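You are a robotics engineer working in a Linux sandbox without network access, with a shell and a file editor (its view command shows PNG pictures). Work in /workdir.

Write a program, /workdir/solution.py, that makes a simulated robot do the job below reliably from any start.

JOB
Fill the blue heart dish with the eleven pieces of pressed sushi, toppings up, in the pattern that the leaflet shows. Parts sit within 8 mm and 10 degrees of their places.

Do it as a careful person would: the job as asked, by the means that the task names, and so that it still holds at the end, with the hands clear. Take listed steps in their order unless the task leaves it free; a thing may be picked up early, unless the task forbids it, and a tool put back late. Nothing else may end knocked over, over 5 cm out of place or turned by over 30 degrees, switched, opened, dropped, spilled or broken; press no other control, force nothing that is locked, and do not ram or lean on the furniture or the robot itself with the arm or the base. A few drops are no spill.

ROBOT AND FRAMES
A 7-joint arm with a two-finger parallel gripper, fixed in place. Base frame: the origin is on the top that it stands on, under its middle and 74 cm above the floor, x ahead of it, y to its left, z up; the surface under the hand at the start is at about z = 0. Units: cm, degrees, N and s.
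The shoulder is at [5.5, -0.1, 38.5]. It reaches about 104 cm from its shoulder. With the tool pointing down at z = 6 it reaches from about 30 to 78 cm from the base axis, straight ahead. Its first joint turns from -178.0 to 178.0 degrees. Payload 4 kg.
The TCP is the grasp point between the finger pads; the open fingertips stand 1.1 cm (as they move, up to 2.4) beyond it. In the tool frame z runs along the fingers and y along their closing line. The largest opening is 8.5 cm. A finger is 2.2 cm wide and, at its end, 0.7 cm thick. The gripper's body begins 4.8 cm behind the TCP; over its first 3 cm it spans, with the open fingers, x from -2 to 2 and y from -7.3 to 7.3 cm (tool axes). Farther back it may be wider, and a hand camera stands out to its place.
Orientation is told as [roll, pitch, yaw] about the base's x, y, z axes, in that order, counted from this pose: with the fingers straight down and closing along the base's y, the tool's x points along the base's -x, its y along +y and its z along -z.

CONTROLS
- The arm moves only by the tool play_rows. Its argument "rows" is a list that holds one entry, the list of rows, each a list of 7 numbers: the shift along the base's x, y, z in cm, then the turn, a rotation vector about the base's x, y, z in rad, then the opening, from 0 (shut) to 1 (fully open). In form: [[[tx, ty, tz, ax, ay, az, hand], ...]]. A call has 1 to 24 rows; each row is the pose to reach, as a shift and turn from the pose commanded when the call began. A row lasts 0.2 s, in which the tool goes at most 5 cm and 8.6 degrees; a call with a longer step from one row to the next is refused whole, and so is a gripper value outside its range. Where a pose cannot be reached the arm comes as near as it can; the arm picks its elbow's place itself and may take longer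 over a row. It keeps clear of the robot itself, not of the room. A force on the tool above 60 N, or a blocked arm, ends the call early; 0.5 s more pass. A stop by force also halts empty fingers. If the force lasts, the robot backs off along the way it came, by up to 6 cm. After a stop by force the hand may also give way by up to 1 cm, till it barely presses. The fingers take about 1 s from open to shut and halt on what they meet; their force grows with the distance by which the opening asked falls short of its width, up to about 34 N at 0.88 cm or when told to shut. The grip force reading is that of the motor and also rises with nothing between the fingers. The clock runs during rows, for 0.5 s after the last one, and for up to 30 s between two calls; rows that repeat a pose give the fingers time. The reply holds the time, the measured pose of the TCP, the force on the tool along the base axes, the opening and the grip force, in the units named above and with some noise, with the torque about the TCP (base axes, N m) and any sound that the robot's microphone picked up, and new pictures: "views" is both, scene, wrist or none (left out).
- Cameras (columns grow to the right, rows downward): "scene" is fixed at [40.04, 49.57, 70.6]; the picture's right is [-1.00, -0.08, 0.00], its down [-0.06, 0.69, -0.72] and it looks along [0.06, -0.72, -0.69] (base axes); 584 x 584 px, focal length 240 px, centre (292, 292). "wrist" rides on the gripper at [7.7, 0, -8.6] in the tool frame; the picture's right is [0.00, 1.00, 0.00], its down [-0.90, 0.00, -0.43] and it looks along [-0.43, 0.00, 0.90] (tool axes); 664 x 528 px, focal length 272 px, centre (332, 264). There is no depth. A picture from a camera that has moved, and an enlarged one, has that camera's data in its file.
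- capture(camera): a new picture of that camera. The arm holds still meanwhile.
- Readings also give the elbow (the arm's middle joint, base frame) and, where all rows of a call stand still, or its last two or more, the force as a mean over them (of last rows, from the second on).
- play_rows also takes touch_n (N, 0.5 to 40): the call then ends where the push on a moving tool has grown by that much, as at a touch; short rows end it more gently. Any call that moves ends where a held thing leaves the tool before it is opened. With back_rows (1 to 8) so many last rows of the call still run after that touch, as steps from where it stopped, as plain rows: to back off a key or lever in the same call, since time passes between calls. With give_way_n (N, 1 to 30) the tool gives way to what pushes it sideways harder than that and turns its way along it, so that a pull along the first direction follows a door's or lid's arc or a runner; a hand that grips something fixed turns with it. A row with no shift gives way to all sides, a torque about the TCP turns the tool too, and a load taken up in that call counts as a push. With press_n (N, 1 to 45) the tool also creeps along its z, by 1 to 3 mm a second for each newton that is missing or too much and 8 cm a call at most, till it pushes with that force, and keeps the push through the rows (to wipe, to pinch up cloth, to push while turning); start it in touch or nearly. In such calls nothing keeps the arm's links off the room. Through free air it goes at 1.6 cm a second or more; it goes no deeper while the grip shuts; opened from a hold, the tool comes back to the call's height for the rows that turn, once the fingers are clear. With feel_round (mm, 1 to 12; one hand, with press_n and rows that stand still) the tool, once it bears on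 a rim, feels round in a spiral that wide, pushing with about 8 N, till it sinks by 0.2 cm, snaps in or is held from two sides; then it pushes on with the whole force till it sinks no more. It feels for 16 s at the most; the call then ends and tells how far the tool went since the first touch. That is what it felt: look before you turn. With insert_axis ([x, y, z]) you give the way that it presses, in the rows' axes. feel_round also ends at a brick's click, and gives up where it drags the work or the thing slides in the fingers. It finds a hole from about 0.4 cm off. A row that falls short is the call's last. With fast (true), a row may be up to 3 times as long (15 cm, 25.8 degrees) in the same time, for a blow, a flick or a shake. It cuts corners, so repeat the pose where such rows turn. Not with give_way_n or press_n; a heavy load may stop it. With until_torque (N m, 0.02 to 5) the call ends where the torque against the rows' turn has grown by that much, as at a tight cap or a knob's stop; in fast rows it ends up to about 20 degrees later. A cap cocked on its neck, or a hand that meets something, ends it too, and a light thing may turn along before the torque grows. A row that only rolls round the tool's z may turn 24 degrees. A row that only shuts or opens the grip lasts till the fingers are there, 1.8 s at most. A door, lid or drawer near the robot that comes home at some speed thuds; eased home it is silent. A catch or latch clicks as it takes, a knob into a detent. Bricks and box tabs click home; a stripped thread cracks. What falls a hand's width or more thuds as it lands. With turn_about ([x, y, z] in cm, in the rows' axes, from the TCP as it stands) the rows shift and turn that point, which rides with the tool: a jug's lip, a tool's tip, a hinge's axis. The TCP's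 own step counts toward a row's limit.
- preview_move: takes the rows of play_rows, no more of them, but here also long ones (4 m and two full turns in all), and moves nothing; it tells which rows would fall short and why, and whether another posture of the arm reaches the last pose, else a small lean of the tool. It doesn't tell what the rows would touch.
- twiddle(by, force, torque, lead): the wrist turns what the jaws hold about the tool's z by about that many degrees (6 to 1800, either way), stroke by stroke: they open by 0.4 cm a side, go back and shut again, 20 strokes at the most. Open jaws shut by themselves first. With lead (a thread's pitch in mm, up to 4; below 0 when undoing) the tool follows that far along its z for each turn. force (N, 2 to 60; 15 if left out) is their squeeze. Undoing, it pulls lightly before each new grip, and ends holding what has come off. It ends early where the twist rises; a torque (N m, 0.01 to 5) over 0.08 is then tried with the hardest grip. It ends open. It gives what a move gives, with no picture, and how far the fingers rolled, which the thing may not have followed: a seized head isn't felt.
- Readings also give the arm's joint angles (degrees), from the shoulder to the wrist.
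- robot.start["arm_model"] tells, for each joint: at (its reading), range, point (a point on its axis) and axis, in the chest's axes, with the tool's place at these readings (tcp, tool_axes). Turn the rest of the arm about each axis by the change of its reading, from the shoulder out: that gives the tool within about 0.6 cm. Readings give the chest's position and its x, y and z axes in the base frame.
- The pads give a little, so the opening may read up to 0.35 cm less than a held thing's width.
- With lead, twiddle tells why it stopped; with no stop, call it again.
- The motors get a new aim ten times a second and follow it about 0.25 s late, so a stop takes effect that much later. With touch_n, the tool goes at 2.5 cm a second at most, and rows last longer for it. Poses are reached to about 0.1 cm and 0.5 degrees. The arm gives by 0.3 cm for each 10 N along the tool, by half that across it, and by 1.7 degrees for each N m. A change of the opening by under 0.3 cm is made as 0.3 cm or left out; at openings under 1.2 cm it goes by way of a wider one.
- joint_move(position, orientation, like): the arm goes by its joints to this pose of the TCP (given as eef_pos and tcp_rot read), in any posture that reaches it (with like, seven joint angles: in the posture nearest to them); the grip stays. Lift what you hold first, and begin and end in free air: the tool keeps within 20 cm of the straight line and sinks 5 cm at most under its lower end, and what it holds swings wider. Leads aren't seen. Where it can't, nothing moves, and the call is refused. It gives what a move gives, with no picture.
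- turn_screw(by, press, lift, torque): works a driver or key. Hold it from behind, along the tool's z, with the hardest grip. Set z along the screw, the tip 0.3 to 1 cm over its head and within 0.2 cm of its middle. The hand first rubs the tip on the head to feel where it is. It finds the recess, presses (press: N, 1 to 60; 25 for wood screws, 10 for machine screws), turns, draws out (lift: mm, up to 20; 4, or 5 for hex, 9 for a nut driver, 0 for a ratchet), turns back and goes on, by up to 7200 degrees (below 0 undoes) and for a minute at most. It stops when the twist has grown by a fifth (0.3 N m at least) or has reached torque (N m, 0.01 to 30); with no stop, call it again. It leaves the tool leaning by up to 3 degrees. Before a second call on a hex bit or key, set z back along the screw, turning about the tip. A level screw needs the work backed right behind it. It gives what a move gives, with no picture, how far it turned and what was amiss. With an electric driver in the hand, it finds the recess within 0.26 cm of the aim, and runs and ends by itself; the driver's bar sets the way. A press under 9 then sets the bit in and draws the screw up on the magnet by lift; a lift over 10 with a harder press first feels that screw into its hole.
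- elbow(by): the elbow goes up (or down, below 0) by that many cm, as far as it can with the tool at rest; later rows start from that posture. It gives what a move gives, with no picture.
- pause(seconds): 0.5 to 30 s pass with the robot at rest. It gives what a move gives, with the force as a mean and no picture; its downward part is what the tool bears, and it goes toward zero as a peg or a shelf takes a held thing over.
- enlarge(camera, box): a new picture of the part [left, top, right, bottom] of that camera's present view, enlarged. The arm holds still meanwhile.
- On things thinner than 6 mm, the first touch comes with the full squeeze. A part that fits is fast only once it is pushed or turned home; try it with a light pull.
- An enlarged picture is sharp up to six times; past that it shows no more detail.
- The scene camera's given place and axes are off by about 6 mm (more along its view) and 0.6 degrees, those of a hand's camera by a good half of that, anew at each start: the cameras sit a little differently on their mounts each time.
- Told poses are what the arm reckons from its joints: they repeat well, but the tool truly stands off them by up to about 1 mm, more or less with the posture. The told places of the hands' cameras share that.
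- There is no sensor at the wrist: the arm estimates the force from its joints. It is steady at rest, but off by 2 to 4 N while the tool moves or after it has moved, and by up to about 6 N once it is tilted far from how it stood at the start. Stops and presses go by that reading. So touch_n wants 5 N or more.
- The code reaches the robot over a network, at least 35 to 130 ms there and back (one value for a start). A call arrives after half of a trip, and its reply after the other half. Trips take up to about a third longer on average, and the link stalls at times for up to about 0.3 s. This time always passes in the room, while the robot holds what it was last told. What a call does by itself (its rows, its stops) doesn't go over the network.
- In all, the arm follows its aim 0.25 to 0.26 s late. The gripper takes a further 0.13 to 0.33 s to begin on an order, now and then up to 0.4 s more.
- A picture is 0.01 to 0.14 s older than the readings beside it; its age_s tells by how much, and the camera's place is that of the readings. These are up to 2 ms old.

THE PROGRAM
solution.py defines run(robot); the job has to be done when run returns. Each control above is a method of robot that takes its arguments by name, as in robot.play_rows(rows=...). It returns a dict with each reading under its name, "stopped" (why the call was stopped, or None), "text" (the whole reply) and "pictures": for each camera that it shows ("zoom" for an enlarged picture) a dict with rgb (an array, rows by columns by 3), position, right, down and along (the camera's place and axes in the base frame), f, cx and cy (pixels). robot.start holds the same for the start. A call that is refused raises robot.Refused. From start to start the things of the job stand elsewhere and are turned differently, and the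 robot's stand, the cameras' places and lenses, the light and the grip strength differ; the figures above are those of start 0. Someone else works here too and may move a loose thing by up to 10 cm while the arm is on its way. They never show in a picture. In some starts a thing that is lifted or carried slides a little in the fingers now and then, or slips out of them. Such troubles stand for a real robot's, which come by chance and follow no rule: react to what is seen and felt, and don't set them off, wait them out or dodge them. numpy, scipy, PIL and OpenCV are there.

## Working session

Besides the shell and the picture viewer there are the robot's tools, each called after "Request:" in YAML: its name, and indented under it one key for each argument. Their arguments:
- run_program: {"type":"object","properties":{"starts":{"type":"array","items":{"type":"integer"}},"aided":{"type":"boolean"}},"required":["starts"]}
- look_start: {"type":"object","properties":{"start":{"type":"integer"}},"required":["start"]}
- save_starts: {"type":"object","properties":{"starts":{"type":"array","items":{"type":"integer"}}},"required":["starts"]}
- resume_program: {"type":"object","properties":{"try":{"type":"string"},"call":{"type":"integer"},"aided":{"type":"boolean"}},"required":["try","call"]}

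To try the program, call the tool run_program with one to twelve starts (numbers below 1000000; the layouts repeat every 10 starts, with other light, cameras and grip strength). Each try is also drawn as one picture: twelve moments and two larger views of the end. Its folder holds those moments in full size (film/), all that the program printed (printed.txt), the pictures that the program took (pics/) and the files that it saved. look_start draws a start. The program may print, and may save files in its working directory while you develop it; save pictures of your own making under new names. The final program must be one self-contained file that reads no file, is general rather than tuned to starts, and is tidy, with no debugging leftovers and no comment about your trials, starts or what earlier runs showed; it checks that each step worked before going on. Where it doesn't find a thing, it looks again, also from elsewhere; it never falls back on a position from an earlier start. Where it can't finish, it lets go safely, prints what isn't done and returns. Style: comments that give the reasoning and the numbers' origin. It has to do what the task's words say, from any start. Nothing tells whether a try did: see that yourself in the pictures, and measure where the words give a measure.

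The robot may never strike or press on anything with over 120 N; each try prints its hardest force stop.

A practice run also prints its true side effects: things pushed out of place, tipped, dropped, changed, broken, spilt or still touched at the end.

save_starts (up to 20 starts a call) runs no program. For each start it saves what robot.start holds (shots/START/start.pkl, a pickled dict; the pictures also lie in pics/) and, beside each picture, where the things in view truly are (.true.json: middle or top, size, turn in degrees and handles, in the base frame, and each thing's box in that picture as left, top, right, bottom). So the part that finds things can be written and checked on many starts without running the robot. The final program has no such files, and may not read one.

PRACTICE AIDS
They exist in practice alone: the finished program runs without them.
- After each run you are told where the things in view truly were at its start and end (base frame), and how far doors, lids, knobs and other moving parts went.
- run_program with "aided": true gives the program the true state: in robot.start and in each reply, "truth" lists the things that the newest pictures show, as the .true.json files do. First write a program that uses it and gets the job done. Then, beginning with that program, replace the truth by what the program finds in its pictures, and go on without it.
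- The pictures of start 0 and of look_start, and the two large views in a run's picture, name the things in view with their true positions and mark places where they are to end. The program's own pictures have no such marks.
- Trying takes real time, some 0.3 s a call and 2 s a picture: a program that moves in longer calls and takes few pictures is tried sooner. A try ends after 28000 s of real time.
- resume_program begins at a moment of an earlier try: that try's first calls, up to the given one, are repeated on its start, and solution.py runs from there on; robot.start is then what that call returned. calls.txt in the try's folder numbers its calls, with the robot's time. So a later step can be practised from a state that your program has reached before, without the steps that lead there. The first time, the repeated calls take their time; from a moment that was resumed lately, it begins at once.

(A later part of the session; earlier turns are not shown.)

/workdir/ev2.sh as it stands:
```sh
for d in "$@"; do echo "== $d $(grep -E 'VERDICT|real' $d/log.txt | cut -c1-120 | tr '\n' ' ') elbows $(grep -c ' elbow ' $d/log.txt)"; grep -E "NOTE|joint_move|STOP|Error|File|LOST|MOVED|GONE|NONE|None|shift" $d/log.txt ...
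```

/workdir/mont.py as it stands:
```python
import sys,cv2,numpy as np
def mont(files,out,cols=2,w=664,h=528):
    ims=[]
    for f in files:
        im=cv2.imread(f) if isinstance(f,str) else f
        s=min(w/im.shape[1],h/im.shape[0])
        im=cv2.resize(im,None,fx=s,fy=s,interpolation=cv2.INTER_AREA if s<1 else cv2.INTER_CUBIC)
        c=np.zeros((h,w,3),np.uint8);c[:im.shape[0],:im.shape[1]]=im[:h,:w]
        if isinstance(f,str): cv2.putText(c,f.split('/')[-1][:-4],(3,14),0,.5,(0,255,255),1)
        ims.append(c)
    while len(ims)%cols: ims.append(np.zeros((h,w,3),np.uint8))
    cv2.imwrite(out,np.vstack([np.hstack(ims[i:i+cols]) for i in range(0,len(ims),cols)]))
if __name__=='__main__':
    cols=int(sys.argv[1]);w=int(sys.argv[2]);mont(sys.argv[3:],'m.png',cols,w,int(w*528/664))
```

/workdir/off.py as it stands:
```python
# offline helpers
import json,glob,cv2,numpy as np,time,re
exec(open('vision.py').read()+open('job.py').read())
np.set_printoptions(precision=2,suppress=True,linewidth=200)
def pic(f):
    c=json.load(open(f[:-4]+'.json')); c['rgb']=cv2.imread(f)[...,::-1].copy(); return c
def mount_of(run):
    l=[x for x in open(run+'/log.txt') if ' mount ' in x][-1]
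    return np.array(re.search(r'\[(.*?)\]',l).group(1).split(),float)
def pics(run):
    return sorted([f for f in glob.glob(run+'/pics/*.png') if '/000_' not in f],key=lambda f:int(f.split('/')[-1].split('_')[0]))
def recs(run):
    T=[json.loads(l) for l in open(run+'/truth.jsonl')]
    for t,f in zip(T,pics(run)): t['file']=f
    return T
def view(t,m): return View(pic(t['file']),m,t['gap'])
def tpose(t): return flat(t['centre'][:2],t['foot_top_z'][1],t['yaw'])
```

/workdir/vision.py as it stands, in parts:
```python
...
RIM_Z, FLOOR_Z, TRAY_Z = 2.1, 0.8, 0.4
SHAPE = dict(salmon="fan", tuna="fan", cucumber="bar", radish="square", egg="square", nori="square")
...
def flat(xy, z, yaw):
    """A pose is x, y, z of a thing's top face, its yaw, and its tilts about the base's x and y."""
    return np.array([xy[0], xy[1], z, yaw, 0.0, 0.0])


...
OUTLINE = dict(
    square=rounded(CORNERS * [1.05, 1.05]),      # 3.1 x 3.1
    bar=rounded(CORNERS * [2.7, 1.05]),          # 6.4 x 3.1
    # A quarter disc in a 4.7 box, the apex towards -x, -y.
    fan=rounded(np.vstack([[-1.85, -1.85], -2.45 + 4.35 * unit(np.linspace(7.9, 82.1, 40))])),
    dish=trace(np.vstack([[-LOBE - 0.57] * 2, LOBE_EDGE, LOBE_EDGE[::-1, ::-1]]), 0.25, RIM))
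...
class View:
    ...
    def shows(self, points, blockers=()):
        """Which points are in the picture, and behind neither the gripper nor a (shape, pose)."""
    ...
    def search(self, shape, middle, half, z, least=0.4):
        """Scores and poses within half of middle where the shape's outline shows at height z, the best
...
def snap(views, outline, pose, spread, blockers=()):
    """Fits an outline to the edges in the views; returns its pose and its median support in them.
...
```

Request:
run_program:
  starts: [200,314,337,355,340,329,333,310]
  aided: true

```text
start 200: the program ran to its end; ended at 781 s after 476 calls; force stops 0; side effects: none; picture: runs/051_start200/film.png
truly, at the start (base frame, cm): heart dish middle [31.1, -9.9, 1.1], turned -120.0 degrees; salmon sushi fan middle [51.5, -3.2, 1.6], turned -125.0 degrees; salmon sushi fan middle [7.8, -23.4, 1.6], turned -58.0 degrees; tuna sushi fan middle [10.5, -42.2, 1.6], turned -138.0 degrees; tuna sushi fan middle [47.8, 15.4, 1.6], turned -40.0 degrees; cucumber sushi bar middle [46.0, 3.5, 1.6], turned -131.0 degrees; cucumber sushi bar middle [1.1, -31.6, 1.6], turned -52.0 degrees; radish sushi square middle [58.8, 4.4, 1.6], turned -127.0 degrees; radish sushi square middle [18.2, -35.2, 1.6], turned -144.0 degrees; egg sushi square middle [40.1, 8.4, 1.6], turned -145.0 degrees; egg sushi square middle [12.5, -29.7, 1.6], turned -126.0 degrees; nori sushi square middle [53.5, 10.2, 1.6], turned -132.0 degrees; steel sushi tray middle [49.4, 6.4, 0.7], turned -135.0 degrees; napkin middle [61.3, 24.3, 2.3], its own corners [[60.8, 22.6, 0.1], [68.9, 19.0, 0.2], [58.5, 29.8, 5.3], [57.8, 34.1, 0.1]], 15% lying open; sushi heart leaflet middle [47.1, -32.4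, 13.3], turned -136.0 degrees
truly, at the end (base frame, cm): heart dish middle [31.0, -9.9, 1.1], turned -120.0 degrees; salmon sushi fan middle [30.0, -17.5, 2.0], turned -164.0 degrees; salmon sushi fan middle [37.1, -5.2, 2.0], turned 15.0 degrees; tuna sushi fan middle [38.4, -10.1, 2.0], turned -75.0 degrees; tuna sushi fan middle [35.0, -16.1, 2.0], turned -74.0 degrees; cucumber sushi bar middle [31.3, -5.9, 2.0], turned -165.0 degrees; cucumber sushi bar middle [27.6, -12.1, 2.0], turned -75.0 degrees; radish sushi square middle [34.6, -11.9, 2.0], turned -75.0 degrees; radish sushi square middle [26.5, -7.2, 2.0], turned -75.0 degrees; egg sushi square middle [33.7, -8.7, 2.0], turned -165.0 degrees; egg sushi square middle [31.3, -12.8, 2.0], turned -75.0 degrees; nori sushi square middle [30.5, -9.6, 2.0], turned -166.0 degrees
Stopped: the dish is not to be found
Not in place: radish

start 314: the program ran to its end; ended at 344 s after 280 calls; force stops 0; side effects: none; picture: runs/051_start314/film.png
truly, at the start (base frame, cm): heart dish middle [37.5, -6.1, 1.1], turned -112.0 degrees; salmon sushi fan middle [56.5, 4.5, 1.6], turned -127.0 degrees; salmon sushi fan middle [16.7, -14.5, 1.6], turned -52.0 degrees; tuna sushi fan middle [21.1, -33.0, 1.6], turned -132.0 degrees; tuna sushi fan middle [53.6, 23.1, 1.6], turned -42.0 degrees; cucumber sushi bar middle [51.3, 11.3, 1.6], turned -133.0 degrees; cucumber sushi bar middle [10.8, -23.3, 1.6], turned -46.0 degrees; radish sushi square middle [64.1, 11.7, 1.6], turned -129.0 degrees; radish sushi square middle [28.2, -25.3, 1.6], turned -138.0 degrees; egg sushi square middle [45.6, 16.5, 1.6], turned -147.0 degrees; egg sushi square middle [22.0, -20.4, 1.6], turned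 -120.0 degrees; nori sushi square middle [59.0, 17.7, 1.6], turned -134.0 degrees; steel sushi tray middle [54.8, 14.1, 0.7], turned -137.0 degrees; napkin middle [68.4, 31.4, 2.3], its own corners [[67.9, 29.7, 0.1], [76.0, 26.1, 0.2], [65.6, 36.9, 5.3], [64.8, 41.1, 0.1]], 15% lying open
truly, at the end (base frame, cm): heart dish middle [37.5, -6.1, 1.1], turned -112.0 degrees; salmon sushi fan middle [37.7, -13.8, 2.0], turned -157.0 degrees; salmon sushi fan middle [42.9, -0.7, 2.0], turned 22.0 degrees; tuna sushi fan middle [44.8, -5.4, 2.0], turned -67.0 degrees; tuna sushi fan middle [42.1, -11.7, 2.0], turned -66.0 degrees; cucumber sushi bar middle [37.3, -2.0, 2.0], turned -157.0 degrees; cucumber sushi bar middle [34.5, -8.8, 2.0], turned -67.0 degrees; radish sushi square middle [41.3, -7.6, 2.0], turned -156.0 degrees; radish sushi square middle [32.5, -4.2, 2.0], turned -67.0 degrees; egg sushi square middle [40.0, -4.5, 2.0], turned -157.0 degrees; egg sushi square middle [38.1, -9.0, 2.0], turned -66.0 degrees; nori sushi square middle [37.0, -5.8, 2.0], turned -157.0 degrees; sushi heart leaflet middle [55.1, -22.5, 13.3], turned -135.0 degrees; brown sushi tray middle [18.7, -23.5, 0.7], turned -132.0 degrees; steel sushi tray middle [54.8, 14.1, 0.7], turned -137.0 degrees
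All eleven pieces are in place.

start 337: the program ran to its end; ended at 358 s after 298 calls; force stops 0; side effects: none; picture: runs/051_start337/film.png
truly, at the start (base frame, cm): heart dish middle [35.9, -4.5, 1.1], turned -135.0 degrees; salmon sushi fan middle [56.0, 5.1, 1.6], turned -131.0 degrees; salmon sushi fan middle [13.0, -16.6, 1.6], turned -48.0 degrees; tuna sushi fan middle [18.8, -34.7, 1.6], turned -128.0 degrees; tuna sushi fan middle [54.2, 23.9, 1.6], turned -46.0 degrees; cucumber sushi bar middle [51.2, 12.2, 1.6], turned -137.0 degrees; cucumber sushi bar middle [7.8, -25.9, 1.6], turned -42.0 degrees; radish sushi square middle [63.9, 11.9, 1.6], turned -133.0 degrees; radish sushi square middle [25.2, -26.6, 1.6], turned -134.0 degrees; egg sushi square middle [45.8, 17.7, 1.6], turned -151.0 degrees; egg sushi square middle [18.7, -22.1, 1.6], turned -116.0 degrees; nori sushi square middle [59.2, 18.1, 1.6], turned -138.0 degrees; sushi heart leaflet middle [55.5, -23.1, 13.3], turned -134.0 degrees; steel sushi tray middle [54.9, 14.8, 0.7], turned -141.0 degrees
truly, at the end (base frame, cm): heart dish middle [35.9, -4.5, 1.1], turned -135.0 degrees; salmon sushi fan middle [33.1, -11.6, 2.0], turned -180.0 degrees; salmon sushi fan middle [42.8, -1.5, 2.0], turned 0.0 degrees; tuna sushi fan middle [38.0, -11.5, 2.0], turned -88.0 degrees; tuna sushi fan middle [43.0, -6.4, 2.0], turned -90.0 degrees; cucumber sushi bar middle [37.0, -0.6, 2.0], turned 180.0 degrees; cucumber sushi bar middle [32.1, -5.8, 2.0], turned -90.0 degrees; radish sushi square middle [32.1, -0.6, 2.0], turned -179.0 degrees; radish sushi square middle [38.6, -7.3, 2.0], turned -90.0 degrees; egg sushi square middle [38.8, -4.0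, 2.0], turned 180.0 degrees; egg sushi square middle [35.3, -7.3, 2.0], turned -90.0 degrees; nori sushi square middle [35.5, -4.0, 2.0], turned 180.0 degrees; sushi heart leaflet middle [55.5, -23.1, 13.3], turned -134.0 degrees; brown sushi tray middle [15.7, -25.5, 0.7], turned -128.0 degrees; steel sushi tray middle [54.9, 14.8, 0.7], turned -141.0 degrees
All eleven pieces are in place.

start 355: the program ran to its end; ended at 345 s after 287 calls; force stops 0; side effects: none; picture: runs/051_start355/film.png
truly, at the start (base frame, cm): heart dish middle [35.1, -8.5, 1.1], turned -131.0 degrees; salmon sushi fan middle [56.3, 4.2, 1.6], turned -128.0 degrees; salmon sushi fan middle [16.2, -15.7, 1.6], turned -55.0 degrees; tuna sushi fan middle [19.6, -34.4, 1.6], turned -135.0 degrees; tuna sushi fan middle [53.6, 22.9, 1.6], turned -43.0 degrees; cucumber sushi bar middle [51.2, 11.1, 1.6], turned -134.0 degrees; cucumber sushi bar middle [9.8, -24.2, 1.6], turned -49.0 degrees; radish sushi square middle [64.0, 11.4, 1.6], turned -130.0 degrees; radish sushi square middle [27.0, -27.1, 1.6], turned -141.0 degrees; egg sushi square middle [45.5, 16.4, 1.6], turned -148.0 degrees; egg sushi square middle [21.1, -21.9, 1.6], turned -123.0 degrees; nori sushi square middle [59.0, 17.4, 1.6], turned -135.0 degrees; steel sushi tray middle [54.8, 13.9, 0.7], turned -138.0 degrees; sushi heart leaflet middle [55.1, -22.5, 13.3], turned -135.0 degrees; napkin middle [68.4, 31.4, 2.3], its own corners [[67.9, 29.7, 0.1], [76.0, 26.1, 0.2], [65.5, 36.9, 5.3], [64.8, 41.2, 0.1]], 15% lying open
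truly, at the end (base frame, cm): heart dish middle [35.1, -8.5, 1.1], turned -131.0 degrees; salmon sushi fan middle [32.7, -15.8, 2.0], turned -176.0 degrees; salmon sushi fan middle [41.7, -5.0, 2.0], turned 8.0 degrees; tuna sushi fan middle [42.3, -10.1, 2.0], turned -86.0 degrees; tuna sushi fan middle [37.6, -15.4, 2.0], turned -87.0 degrees; cucumber sushi bar middle [35.9, -4.7, 2.0], turned -176.0 degrees; cucumber sushi bar middle [31.3, -10.1, 2.0], turned -85.0 degrees; radish sushi square middle [30.9, -5.0, 2.0], turned -176.0 degrees; radish sushi square middle [38.1, -11.2, 2.0], turned -85.0 degrees; egg sushi square middle [38.1, -7.8, 2.0], turned -176.0 degrees; egg sushi square middle [34.6, -11.5, 2.0], turned -86.0 degrees; nori sushi square middle [34.7, -8.2, 2.0], turned -176.0 degrees; brown sushi tray middle [17.7, -24.8, 0.7], turned -135.0 degrees; sushi heart leaflet middle [55.1, -22.5, 13.3], turned -135.0 degrees; steel sushi tray middle [54.8, 13.9, 0.7], turned -138.0 degrees
All eleven pieces are in place.

start 340: the program ran to its end; ended at 336 s after 291 calls; force stops 0; side effects: none; picture: runs/051_start340/film.png
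truly, at the start (base frame, cm): heart dish middle [31.1, -9.9, 1.1], turned -120.0 degrees; salmon sushi fan middle [51.5, -3.2, 1.6], turned -125.0 degrees; salmon sushi fan middle [7.8, -23.4, 1.6], turned -58.0 degrees; tuna sushi fan middle [10.5, -42.2, 1.6], turned -138.0 degrees; tuna sushi fan middle [47.8, 15.4, 1.6], turned -40.0 degrees; cucumber sushi bar middle [46.0, 3.5, 1.6], turned -131.0 degrees; cucumber sushi bar middle [1.1, -31.6, 1.6], turned -52.0 degrees; radish sushi square middle [58.8, 4.4, 1.6], turned -127.0 degrees; radish sushi square middle [18.2, -35.2, 1.6], turned -144.0 degrees; egg sushi square middle [40.1, 8.4, 1.6], turned -145.0 degrees; egg sushi square middle [12.5, -29.7, 1.6], turned -126.0 degrees; nori sushi square middle [53.5, 10.2, 1.6], turned -132.0 degrees; sushi heart leaflet middle [47.1, -32.4, 13.3], turned -136.0 degrees; brown sushi tray middle [9.0, -32.6, 0.7], turned -138.0 degrees
truly, at the end (base frame, cm): heart dish middle [31.0, -9.9, 1.1], turned -120.0 degrees; salmon sushi fan middle [30.3, -17.6, 2.0], turned -163.0 degrees; salmon sushi fan middle [36.8, -5.2, 2.0], turned 16.0 degrees; tuna sushi fan middle [34.9, -15.9, 2.0], turned -73.0 degrees; tuna sushi fan middle [38.5, -10.0, 2.0], turned -75.0 degrees; cucumber sushi bar middle [31.2, -5.9, 2.0], turned -165.0 degrees; cucumber sushi bar middle [27.7, -12.2, 2.0], turned -75.0 degrees; radish sushi square middle [34.6, -11.8, 2.0], turned -75.0 degrees; radish sushi square middle [26.4, -7.3, 2.0], turned -75.0 degrees; egg sushi square middle [33.6, -8.6, 2.0], turned -165.0 degrees; egg sushi square middle [31.2, -12.8, 2.0], turned -75.0 degrees; nori sushi square middle [30.6, -9.6, 2.0], turned -165.0 degrees; sushi heart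 leaflet middle [47.1, -32.4, 13.3], turned -136.0 degrees; brown sushi tray middle [9.0, -32.6, 0.7], turned -138.0 degrees; steel sushi tray middle [49.4, 6.4, 0.7], turned -135.0 degrees
All eleven pieces are in place.

start 329: the program ran to its end; ended at 373 s after 309 calls; force stops 0; side effects: none; picture: runs/051_start329/film.png
truly, at the start (base frame, cm): heart dish middle [37.2, -5.1, 1.1], turned -130.0 degrees; salmon sushi fan middle [56.3, 4.3, 1.6], turned -130.0 degrees; salmon sushi fan middle [14.8, -15.5, 1.6], turned -56.0 degrees; tuna sushi fan middle [18.0, -34.2, 1.6], turned -136.0 degrees; tuna sushi fan middle [54.2, 23.1, 1.6], turned -45.0 degrees; cucumber sushi bar middle [51.4, 11.3, 1.6], turned -136.0 degrees; cucumber sushi bar middle [8.3, -23.9, 1.6], turned -50.0 degrees; radish sushi square middle [64.2, 11.3, 1.6], turned -132.0 degrees; radish sushi square middle [25.5, -27.1, 1.6], turned -142.0 degrees; egg sushi square middle [45.9, 16.8, 1.6], turned -150.0 degrees; egg sushi square middle [19.7, -21.7, 1.6], turned -124.0 degrees; nori sushi square middle [59.4, 17.4, 1.6], turned -137.0 degrees; steel sushi tray middle [55.0, 14.0, 0.7], turned -140.0 degrees; napkin middle [68.4, 31.4, 2.3], its own corners [[67.9, 29.7, 0.1], [76.0, 26.1, 0.2], [65.6, 36.9, 5.3], [64.8, 41.1, 0.1]], 15% lying open; sushi heart leaflet middle [55.6, -23.5, 13.3], turned -136.0 degrees
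truly, at the end (base frame, cm): heart dish middle [37.2, -5.1, 1.1], turned -130.0 degrees; salmon sushi fan middle [35.1, -12.4, 2.0], turned -174.0 degrees; salmon sushi fan middle [43.8, -1.4, 2.0], turned 8.0 degrees; tuna sushi fan middle [44.4, -6.4, 2.0], turned -85.0 degrees; tuna sushi fan middle [40.0, -11.7, 2.0], turned -83.0 degrees; cucumber sushi bar middle [37.9, -1.2, 2.0], turned -175.0 degrees; cucumber sushi bar middle [33.6, -6.8, 2.0], turned -86.0 degrees; radish sushi square middle [33.1, -1.7, 2.0], turned -175.0 degrees; radish sushi square middle [40.3, -7.6, 2.0], turned -85.0 degrees; egg sushi square middle [37.1, -8.0, 2.0], turned -175.0 degrees; egg sushi square middle [40.0, -4.5, 2.0], turned -85.0 degrees; nori sushi square middle [36.7, -4.7, 2.0], turned -175.0 degrees; steel sushi tray middle [55.0, 14.0, 0.7], turned -140.0 degrees; sushi heart leaflet middle [55.6, -23.5, 13.3], turned -136.0 degrees; brown sushi tray middle [16.2, -24.6, 0.7], turned -136.0 degrees
All eleven pieces are in place.

start 333: the program ran to its end; ended at 373 s after 291 calls; force stops 0; side effects: none; picture: runs/051_start333/film.png
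truly, at the start (base frame, cm): heart dish middle [34.4, -5.0, 1.1], turned -141.0 degrees; salmon sushi fan middle [55.7, 4.6, 1.6], turned -130.0 degrees; salmon sushi fan middle [14.3, -16.1, 1.6], turned -54.0 degrees; tuna sushi fan middle [18.2, -34.7, 1.6], turned -134.0 degrees; tuna sushi fan middle [53.7, 23.3, 1.6], turned -45.0 degrees; cucumber sushi bar middle [50.8, 11.6, 1.6], turned -136.0 degrees; cucumber sushi bar middle [8.1, -24.7, 1.6], turned -48.0 degrees; radish sushi square middle [63.6, 11.5, 1.6], turned -132.0 degrees; radish sushi square middle [25.4, -27.2, 1.6], turned -140.0 degrees; egg sushi square middle [45.4, 17.1, 1.6], turned -150.0 degrees; egg sushi square middle [19.4, -22.1, 1.6], turned -122.0 degrees; nori sushi square middle [58.8, 17.7, 1.6], turned -137.0 degrees; sushi heart leaflet middle [58.6, -20.3, 13.3], turned -136.0 degrees; brown sushi tray middle [16.1, -25.2, 0.7], turned -134.0 degrees
truly, at the end (base frame, cm): heart dish middle [34.4, -5.0, 1.1], turned -141.0 degrees; salmon sushi fan middle [30.7, -11.7, 2.0], turned 174.0 degrees; salmon sushi fan middle [41.6, -2.7, 2.0], turned -6.0 degrees; tuna sushi fan middle [35.6, -12.1, 2.0], turned -96.0 degrees; tuna sushi fan middle [41.2, -7.8, 2.0], turned -96.0 degrees; cucumber sushi bar middle [36.0, -1.3, 2.0], turned 173.0 degrees; cucumber sushi bar middle [30.4, -5.8, 2.0], turned -96.0 degrees; radish sushi square middle [31.0, -0.7, 2.0], turned 175.0 degrees; radish sushi square middle [37.0, -8.1, 2.0], turned -96.0 degrees; egg sushi square middle [37.2, -4.7, 2.0], turned 175.0 degrees; egg sushi square middle [33.5, -7.8, 2.0], turned -98.0 degrees; nori sushi square middle [34.0, -4.4, 2.0], turned 174.0 degrees; brown sushi tray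 middle [16.1, -25.2, 0.7], turned -134.0 degrees; sushi heart leaflet middle [58.6, -20.3, 13.3], turned -136.0 degrees; steel sushi tray middle [54.5, 14.3, 0.7], turned -140.0 degrees
All eleven pieces are in place.

start 310: the program ran to its end; ended at 359 s after 297 calls; force stops 0; side effects: none; picture: runs/051_start310/film.png
truly, at the start (base frame, cm): heart dish middle [31.1, -9.9, 1.1], turned -120.0 degrees; salmon sushi fan middle [51.5, -3.1, 1.6], turned -125.0 degrees; salmon sushi fan middle [7.8, -23.4, 1.6], turned -58.0 degrees; tuna sushi fan middle [10.5, -42.2, 1.6], turned -138.0 degrees; tuna sushi fan middle [47.8, 15.4, 1.6], turned -40.0 degrees; cucumber sushi bar middle [46.0, 3.5, 1.6], turned -131.0 degrees; cucumber sushi bar middle [1.1, -31.6, 1.6], turned -52.0 degrees; radish sushi square middle [58.8, 4.5, 1.6], turned -127.0 degrees; radish sushi square middle [18.2, -35.2, 1.6], turned -144.0 degrees; egg sushi square middle [40.1, 8.4, 1.6], turned -145.0 degrees; egg sushi square middle [12.5, -29.7, 1.6], turned -126.0 degrees; nori sushi square middle [53.5, 10.2, 1.6], turned -132.0 degrees; sushi heart leaflet middle [47.1, -32.4, 13.3], turned -136.0 degrees
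truly, at the end (base frame, cm): heart dish middle [31.1, -9.9, 1.1], turned -120.0 degrees; salmon sushi fan middle [30.1, -17.5, 2.0], turned -165.0 degrees; salmon sushi fan middle [37.1, -5.2, 2.0], turned 15.0 degrees; tuna sushi fan middle [34.8, -16.3, 2.0], turned -78.0 degrees; tuna sushi fan middle [38.3, -10.0, 2.0], turned -75.0 degrees; cucumber sushi bar middle [31.3, -5.8, 2.0], turned -165.0 degrees; cucumber sushi bar middle [27.7, -12.1, 2.0], turned -75.0 degrees; radish sushi square middle [34.6, -12.0, 2.0], turned -75.0 degrees; radish sushi square middle [26.4, -7.2, 2.0], turned -72.0 degrees; egg sushi square middle [33.7, -8.7, 2.0], turned -165.0 degrees; egg sushi square middle [31.2, -12.8, 2.0], turned -75.0 degrees; nori sushi square middle [30.5, -9.6, 2.0], turned -166.0 degrees; sushi heart leaflet middle [47.1, -32.4, 13.3], turned -136.0 degrees; brown sushi tray middle [9.0, -32.6, 0.7], turned -138.0 degrees; steel sushi tray middle [49.4, 6.4, 0.7], turned -135.0 degrees
All eleven pieces are in place.
```

```bash
cd /workdir && N=8 W=130 bash ev2.sh runs/051_*; echo; grep -E "find_dish|survey" runs/051_start200/log.txt | cut -c1-260; tail -12 runs/051_start200/log.txt | cut -c1-200
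```

```text
== runs/051_start200 780.7 #476 VERDICT ok 1.6/1 1.9/0 3.1/1 2.2/0 1.1/0 1.6/0 1.3/0 1.0/-1 0.6/0 1.0/0 1.5/0 780.7 #476 real 1323 s [102.  58. 102. 143. 141.  74. 111.]  elbows 3
144.5 #66 locate [ 53.64 -17.93 2.7 ] merit -0.10 tilt 89 salmon [51.5, -3.2, 1.6] err [ 0.81 -14.37 3.73] tilt 0
172.5 #80 locate [ 42.76 -25.64 2.7 ] merit -0.41 tilt 73 salmon [51.5, -3.2, 1.6] err [ -8.7 -23.72 2.75] tilt 0
198.9 #94 locate [58.28 3.54 2.7 ] merit 0.39 tilt 7 radish [58.8, 4.4, 1.6] err [-0.17 0. 0.03] tilt 0
239.1 #124 spot salmon 10.5 NONE []
239.1 #124 close_in 1 None
255.8 #136 locate [-6.19 -6.32 2.7 ] merit -0.26 tilt 27 salmon [7.8, -23.4, 1.6] err [-16.36 20.73 0.59] tilt 0
284.8 #146 locate [ 19.77 -12.92 2.7 ] merit -0.40 tilt 74 salmon [30.0, -17.5, 2.0] err [-11.86 2.78 2.57] tilt 0
313.8 #158 locate [42.44 -1.46 2.7 ] merit -0.39 tilt 69 cucumb [46.0, 3.5, 1.6] err [-5.18 -2.61 0.7 ] tilt 0
Stopped: the dish is not to be found
Not in place: radish
== runs/051_start310 359.0 #297 VERDICT ok 1.6/0 1.1/0 2.3/-3 0.1/0 1.1/0 1.5/0 0.7/3 0.4/-1 1.7/0 0.1/0 1.2/0 359.0 #297 real 639 s [ 99.  58.  44. 144. 142.  70.  97.]  elbows 2
151.2 #107 spot tuna 2 NONE []
207.2 #157 joint_move [ -38. 26. -29. 140. -142. -20. 88.] -> [-15. 23. 1. 140. -2. 16. -50.]
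== runs/051_start314 343.5 #280 VERDICT ok 2.7/0 1.8/-1 0.8/1 2.5/0 1.5/0 2.6/0 1.1/0 1.4/0 1.3/1 1.1/0 1.0/1 343.5 #280 real 632 s [ 78.  63.  49. 144.  50.  57.  99.]  elbows 1
104.0 #59 STOP  1: the held thing left the tool; the commanded pose is [15.92, -14.86, 4.36] 4.49 0.0
== runs/051_start329 372.9 #309 VERDICT ok 2.6/1 1.8/3 2.6/2 1.5/0 2.2/-1 1.4/0 0.4/0 0.4/0 1.4/0 1.3/0 0.8/0 372.9 #309 real 682 s [ 85.  63.  73. 144.  74.  66. 111.]  elbows 0
315.1 #265 spot radish 2 NONE []
317.0 #268 spot radish 10.5 NONE []
317.0 #268 close_in 10 None
333.6 #280 locate [ 16.84 -23.14 2.7 ] merit 0.84 tilt 2 radish [16.7, -22.9, 1.6] err [-0.22 0.13 -0.1 ] tilt 0
== runs/051_start333 372.8 #291 VERDICT ok 1.4/0 1.1/0 0.4/0 1.7/0 1.2/0 0.8/-1 1.5/1 0.8/0 1.4/-2 1.3/1 0.9/0 372.8 #291 real 659 s [ 89.  67.  54. 145. 159.  75. 101.]  elbows 3
116.9 #63 STOP  1: the held thing left the tool; the commanded pose is [13.27, -16.3, 3.45] 4.39 0.1
144.5 #87 STOP  1: the held thing left the tool; the commanded pose is [18.22, -33.8, 3.74] 4.45 0.0
170.7 #114 STOP  1: the held thing left the tool; the commanded pose is [52.82, 23.33, 3.84] 4.45 0.6
218.9 #151 joint_move [ -16. 27. -17. 133. -159. -22. 68.] -> [ -1. 26. 3. 134. -4. 21. -86.]
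== runs/051_start337 357.8 #298 VERDICT ok 2.2/0 0.7/0 1.5/2 1.9/0 1.3/0 1.4/0 1.2/1 0.8/0 1.2/0 0.8/0 1.2/0 357.8 #298 real 683 s [ 94.  63.  59. 143.  86.  76.  90.]  elbows 2
121.6 #72 STOP  1: the held thing left the tool; the commanded pose is [12.11, -16.91, 3.39] 5.2 1.2
150.5 #99 STOP  1: the held thing left the tool; the commanded pose is [18.67, -33.92, 3.98] 4.48 0.7
== runs/051_start340 335.9 #291 VERDICT ok 4.3/2 1.5/1 2.7/2 3.1/0 2.0/0 0.7/0 0.8/0 1.9/0 0.8/0 1.1/0 1.7/0 335.9 #291 real 618 s [ 96.  59.  57. 144.  63.  58. 114.]  elbows 1
 70.5 #32 spot salmon 2 NONE []
 82.0 #46 STOP  1: the held thing left the tool; the commanded pose is [55.22, 1.6, 4.06] 4.49 0.4
125.9 #90 STOP  1: the held thing left the tool; the commanded pose is [10.56, -41.3, 3.57] 4.39 0.4
== runs/051_start355 345.1 #287 VERDICT ok 2.0/0 1.4/4 1.4/-1 2.0/0 2.0/1 1.2/0 1.7/0 1.8/0 2.7/0 2.2/0 0.8/1 345.1 #287 real 728 s [ 82.  63.  60. 144.  64.  59.  90.]  elbows 0
101.3 #57 STOP  1: the held thing left the tool; the commanded pose is [15.2, -16.0, 3.46] 4.39 0.2
101.8 #58 STOP  1: the held thing left the tool; the commanded pose is [15.21, -16.0, 3.46] 4.44 0.8
155.6 #109 STOP  1: the held thing left the tool; the commanded pose is [19.62, -33.57, 3.65] 4.39 0.1

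 10.6 #6 find_dish [ 30.64  -9.38   2.1  285.  ] 3 [0.97 0.97]
122.2 #52 survey {'salmon': [[51.4, -3.1, 2.7], [7.6, -23.3, 2.7]], 'tuna': [[47.8, 15.1, 2.7], [10.4, -41.9, 2.7]], 'cucumber': [[46.0, 3.5, 2.7], [1.0, -31.5, 2.7]], 'radish': [[18.0, -35.0, 2.7]], 'egg': [[40.0, 8.5, 2.7], [12.4, -29.6, 2.7]], 'nori': [[53.
668.1 #415 fill  last q0.91
673.1 #418 spot radish d [0.12 0.11 0.06] q0.40 err [ 0.01  0.21  0.03 -5.05] tilt 0
674.5 #420 spot radish d [-0.02 -0.13  0.11] q0.74 err [-0.02  0.08  0.14  0.45] tilt 0
674.5 #420 close_in 10 [  58.78    4.48    2.84 -126.55] [ 0.08 90.    0.    1.15  0.  ]
680.7 #425 pick True [ 58.78   4.48   4.05 -36.55   0.     0.  ] gap 3.00 -> 3.04 1.4 N
686.3 #428 in_hand  [-0.05  0.12 -0.06 -0.22  0.03] q [0.7  0.68 0.69] err [-0.16  0.05 -0.06 -0.21] tilt 0
686.3 #429 dish_under_hand  [-0.06  0.03 -0.03] q0.77
689.3 #432 in_hand  [ 0.03 -0.   -0.01  0.05  0.02] q [0.88 0.93 0.86] err [-0.12  0.07  0.06  0.03] tilt 0
689.3 #433 dish_under_hand  [-0.08  0.03  0.  ] q0.75
750.6 #464   elbow [-15.  38. -48.  81.  29.  74.  69.] -> [ -3.  32. -25.  82.  14.  69.  81.]
780.7 #476 VERDICT ok 1.6/1 1.9/0 3.1/1 2.2/0 1.1/0 1.6/0 1.3/0 1.0/-1 0.6/0 1.0/0 1.5/0
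780.7 #476 real 1323 s [102.  58. 102. 143. 141.  74. 111.]
```

```bash
cd /workdir && sed -n '/#124/,/close_in 1 \[/p' runs/051_start200/log.txt | cut -c1-170; cat > t35.py <<'E'
exec(open('off.py').read())
R='runs/051_start200'; T=recs(R); mount=mount_of(R)
sel=[t for t in T if t['n']>433 or t['n'] in (124,126,127)]
print([(t['n'],t['tag'],t['file'].split('/')[-1]) for t in sel][:12])
from mont import mont
mont([t['file'] for t in sel if t['n']<130][:2]+[t['file'] for t in sel if t['n']>433][:4],'m.png',3,440,350)
E
python3 t35.py
```

```text
239.1 #124 spot salmon 10.5 NONE []
239.1 #124 close_in 1 None
239.1 #124 fill  
255.8 #136 NOTE locate [-6.19 -6.32  2.7 ] merit -0.26 tilt 27 salmon [7.8, -23.4, 1.6] err [-16.36  20.73   0.59] tilt 0
284.8 #146 NOTE locate [ 19.77 -12.92   2.7 ] merit -0.40 tilt 74 salmon [30.0, -17.5, 2.0] err [-11.86   2.78   2.57] tilt 0
313.8 #158 NOTE locate [42.44 -1.46  2.7 ] merit -0.39 tilt 69 cucumb [46.0, 3.5, 1.6] err [-5.18 -2.61  0.7 ] tilt 0
337.5 #168 NOTE locate [49.16 -5.95  2.7 ] merit -0.35 tilt 12 cucumb [46.0, 3.5, 1.6] err [  6.06 -12.06   0.41] tilt 0
365.4 #180 NOTE locate [ 27.91 -39.02   2.7 ] merit -0.03 tilt 47 radish [18.2, -35.2, 1.6] err [10.73 -3.93  1.73] tilt 0
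389.8 #190 NOTE locate [  6.36 -24.12   2.7 ] merit 0.51 tilt 1 salmon [7.8, -23.4, 1.6] err [-0.17  0.08 -0.01] tilt 0
389.8 #190 hunt NOTE salmon [  7.67 -23.32   2.78 -58.04   0.     0.  ] tilt 0 ['0.81']
409.4 #198 spot salmon d [ 0.06  0.04 -0.08] q0.89 err [-0.05  0.05  0.15  0.04] tilt 0
409.4 #198 close_in 1 [  7.75 -23.35   2.85 -57.96] [  2.  -45.    4.    1.6   0. ]
[(124, 'close_in', '151_wrist.png'), (126, 'hunt', '153_zoom.png'), (436, 'fill', '480_zoom.png'), (438, 'look_at_dish', '482_zoom.png'), (440, 'stations', '484_wrist.png'), (442, 'stations', '486_wrist.png'), (444, 'stations', '488_wrist.png'), (446, 'stations', '490_wrist.png'), (448, 'stations', '492_wrist.png'), (450, 'stations', '494_wrist.png'), (452, 'stations', '496_wrist.png'), (454, 'stations', '499_wrist.png')]
```

View /workdir/m.png

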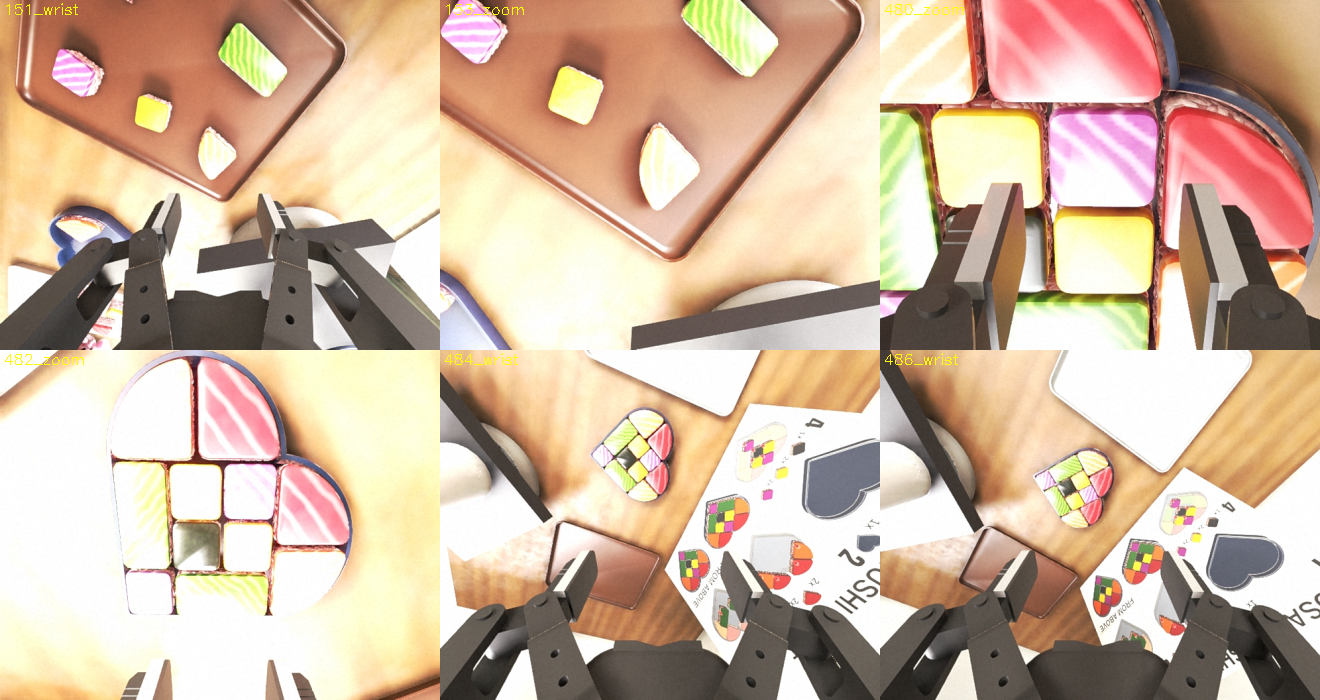

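```bash
cd /workdir && for f in runs/0[2345]*/log.txt; do awk -v f=$f '/ NEW /{n++} / find_dish /{k++; if(k>1) print f, "filled",n+0, $0}' $f; done | cut -c1-170 | head -20; cat > t36.py <<'E'
exec(open('off.py').read())
R='runs/051_start200'; T=recs(R); mount=mount_of(R)
dish=flat((30.45,-9.53),2.1,285.)
for t in [t for t in T if t['n']>438][:8]:
    v=view(t,mount); r=v.search('dish',v.eye[:2],22,RIM_Z,least=.15)[:2]
    print(t['n'],[('%.2f'%s,p[[0,1,3]].round().tolist(),'%.2f'%snap([v],OUTLINE['dish'],p,[.25,.25,.5,1.5,0,0])[1]) for s,p in r])
# full dishes in other runs, seen from high up
for R in sorted(glob.glob('runs/03[46]*')+glob.glob('runs/051*')+glob.glob('runs/046*')):
    try: T=recs(R); mount=mount_of(R)
    except Exception: continue
    k=0
    for t in T[::-1]:
        if t.get('pos',[0,0,0])[2]>38 and t['truth']:
            d=[x for x in t['truth'] if x['name']=='heart dish']; n=sum(x['name'].split()[0] in SHAPE and abs(x['centre'][2]-2)<.05 for x in t['truth'])
            if d and n>=6:
                v=view(t,mount); c=np.array(d[0]['centre'])
                if not v.shows(c+np.array([[8,0,0],[-8,0,0],[0,8,0],[0,-8,0]])).all(): continue
                r=v.search('dish',v.eye[:2],22,RIM_Z,least=.15)[:1]
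                print(R,t['n'],n,c[:2],[('%.2f'%s,p[[0,1,3]].round().tolist(),'%.2f'%snap([v],OUTLINE['dish'],p,[.25,.25,.5,1.5,0,0])[1]) for s,p in r]); k+=1
                if k>1: break
E
python3 t36.py
```

```text
runs/020_start3/log.txt filled 0  38.6 #22 find_dish [ 33.84  -4.5    2.1  264.  ] 2 [0.97 0.98]
runs/020_start9/log.txt filled 0  33.5 #22 find_dish [ 36.76  -4.88   2.1  276.  ] 2 [0.97 0.98]
runs/028_start117/log.txt filled 0  88.2 #51 find_dish [ 34.43   2.19   2.1  267.  ] 2 [0.87 0.94]
runs/051_start337/log.txt filled 0  26.2 #18 find_dish [ 35.2   -4.27   2.1  270.  ] 2 [0.97 0.98]
440 [('0.35', [30.0, -10.0, 285.0], '0.93'), ('0.24', [45.0, -13.0, 135.0], '0.15')]
442 [('0.29', [31.0, -10.0, 285.0], '0.83'), ('0.22', [51.0, -22.0, 312.0], '0.13')]
444 [('0.33', [30.0, -9.0, 285.0], '0.94'), ('0.19', [46.0, -28.0, 222.0], '0.03')]
446 [('0.31', [31.0, -10.0, 285.0], '0.68'), ('0.23', [59.0, 5.0, 135.0], '0.61')]
448 [('0.30', [31.0, -10.0, 285.0], '0.92'), ('0.23', [35.0, -37.0, 222.0], '0.18')]
450 [('0.31', [30.0, -9.0, 285.0], '0.64'), ('0.24', [48.0, 16.0, 225.0], '0.37')]
452 [('0.29', [30.0, -10.0, 285.0], '0.55'), ('0.23', [33.0, -42.0, 297.0], '0.34')]
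454 [('0.27', [34.0, -10.0, 150.0], '0.47'), ('0.25', [32.0, -12.0, 60.0], '0.41')]
runs/036_start133 613 11 [34.4 -5. ] [('0.39', [34.0, -5.0, 264.0], '0.93')]
runs/036_start133 573 10 [34.4 -5. ] [('0.38', [34.0, -5.0, 264.0], '0.93')]
runs/051_start200 465 11 [31.  -9.9] [('0.26', [48.0, 16.0, 225.0], '0.34')]
runs/051_start200 458 11 [31.  -9.9] [('0.27', [55.0, -18.0, 222.0], '0.04')]
```

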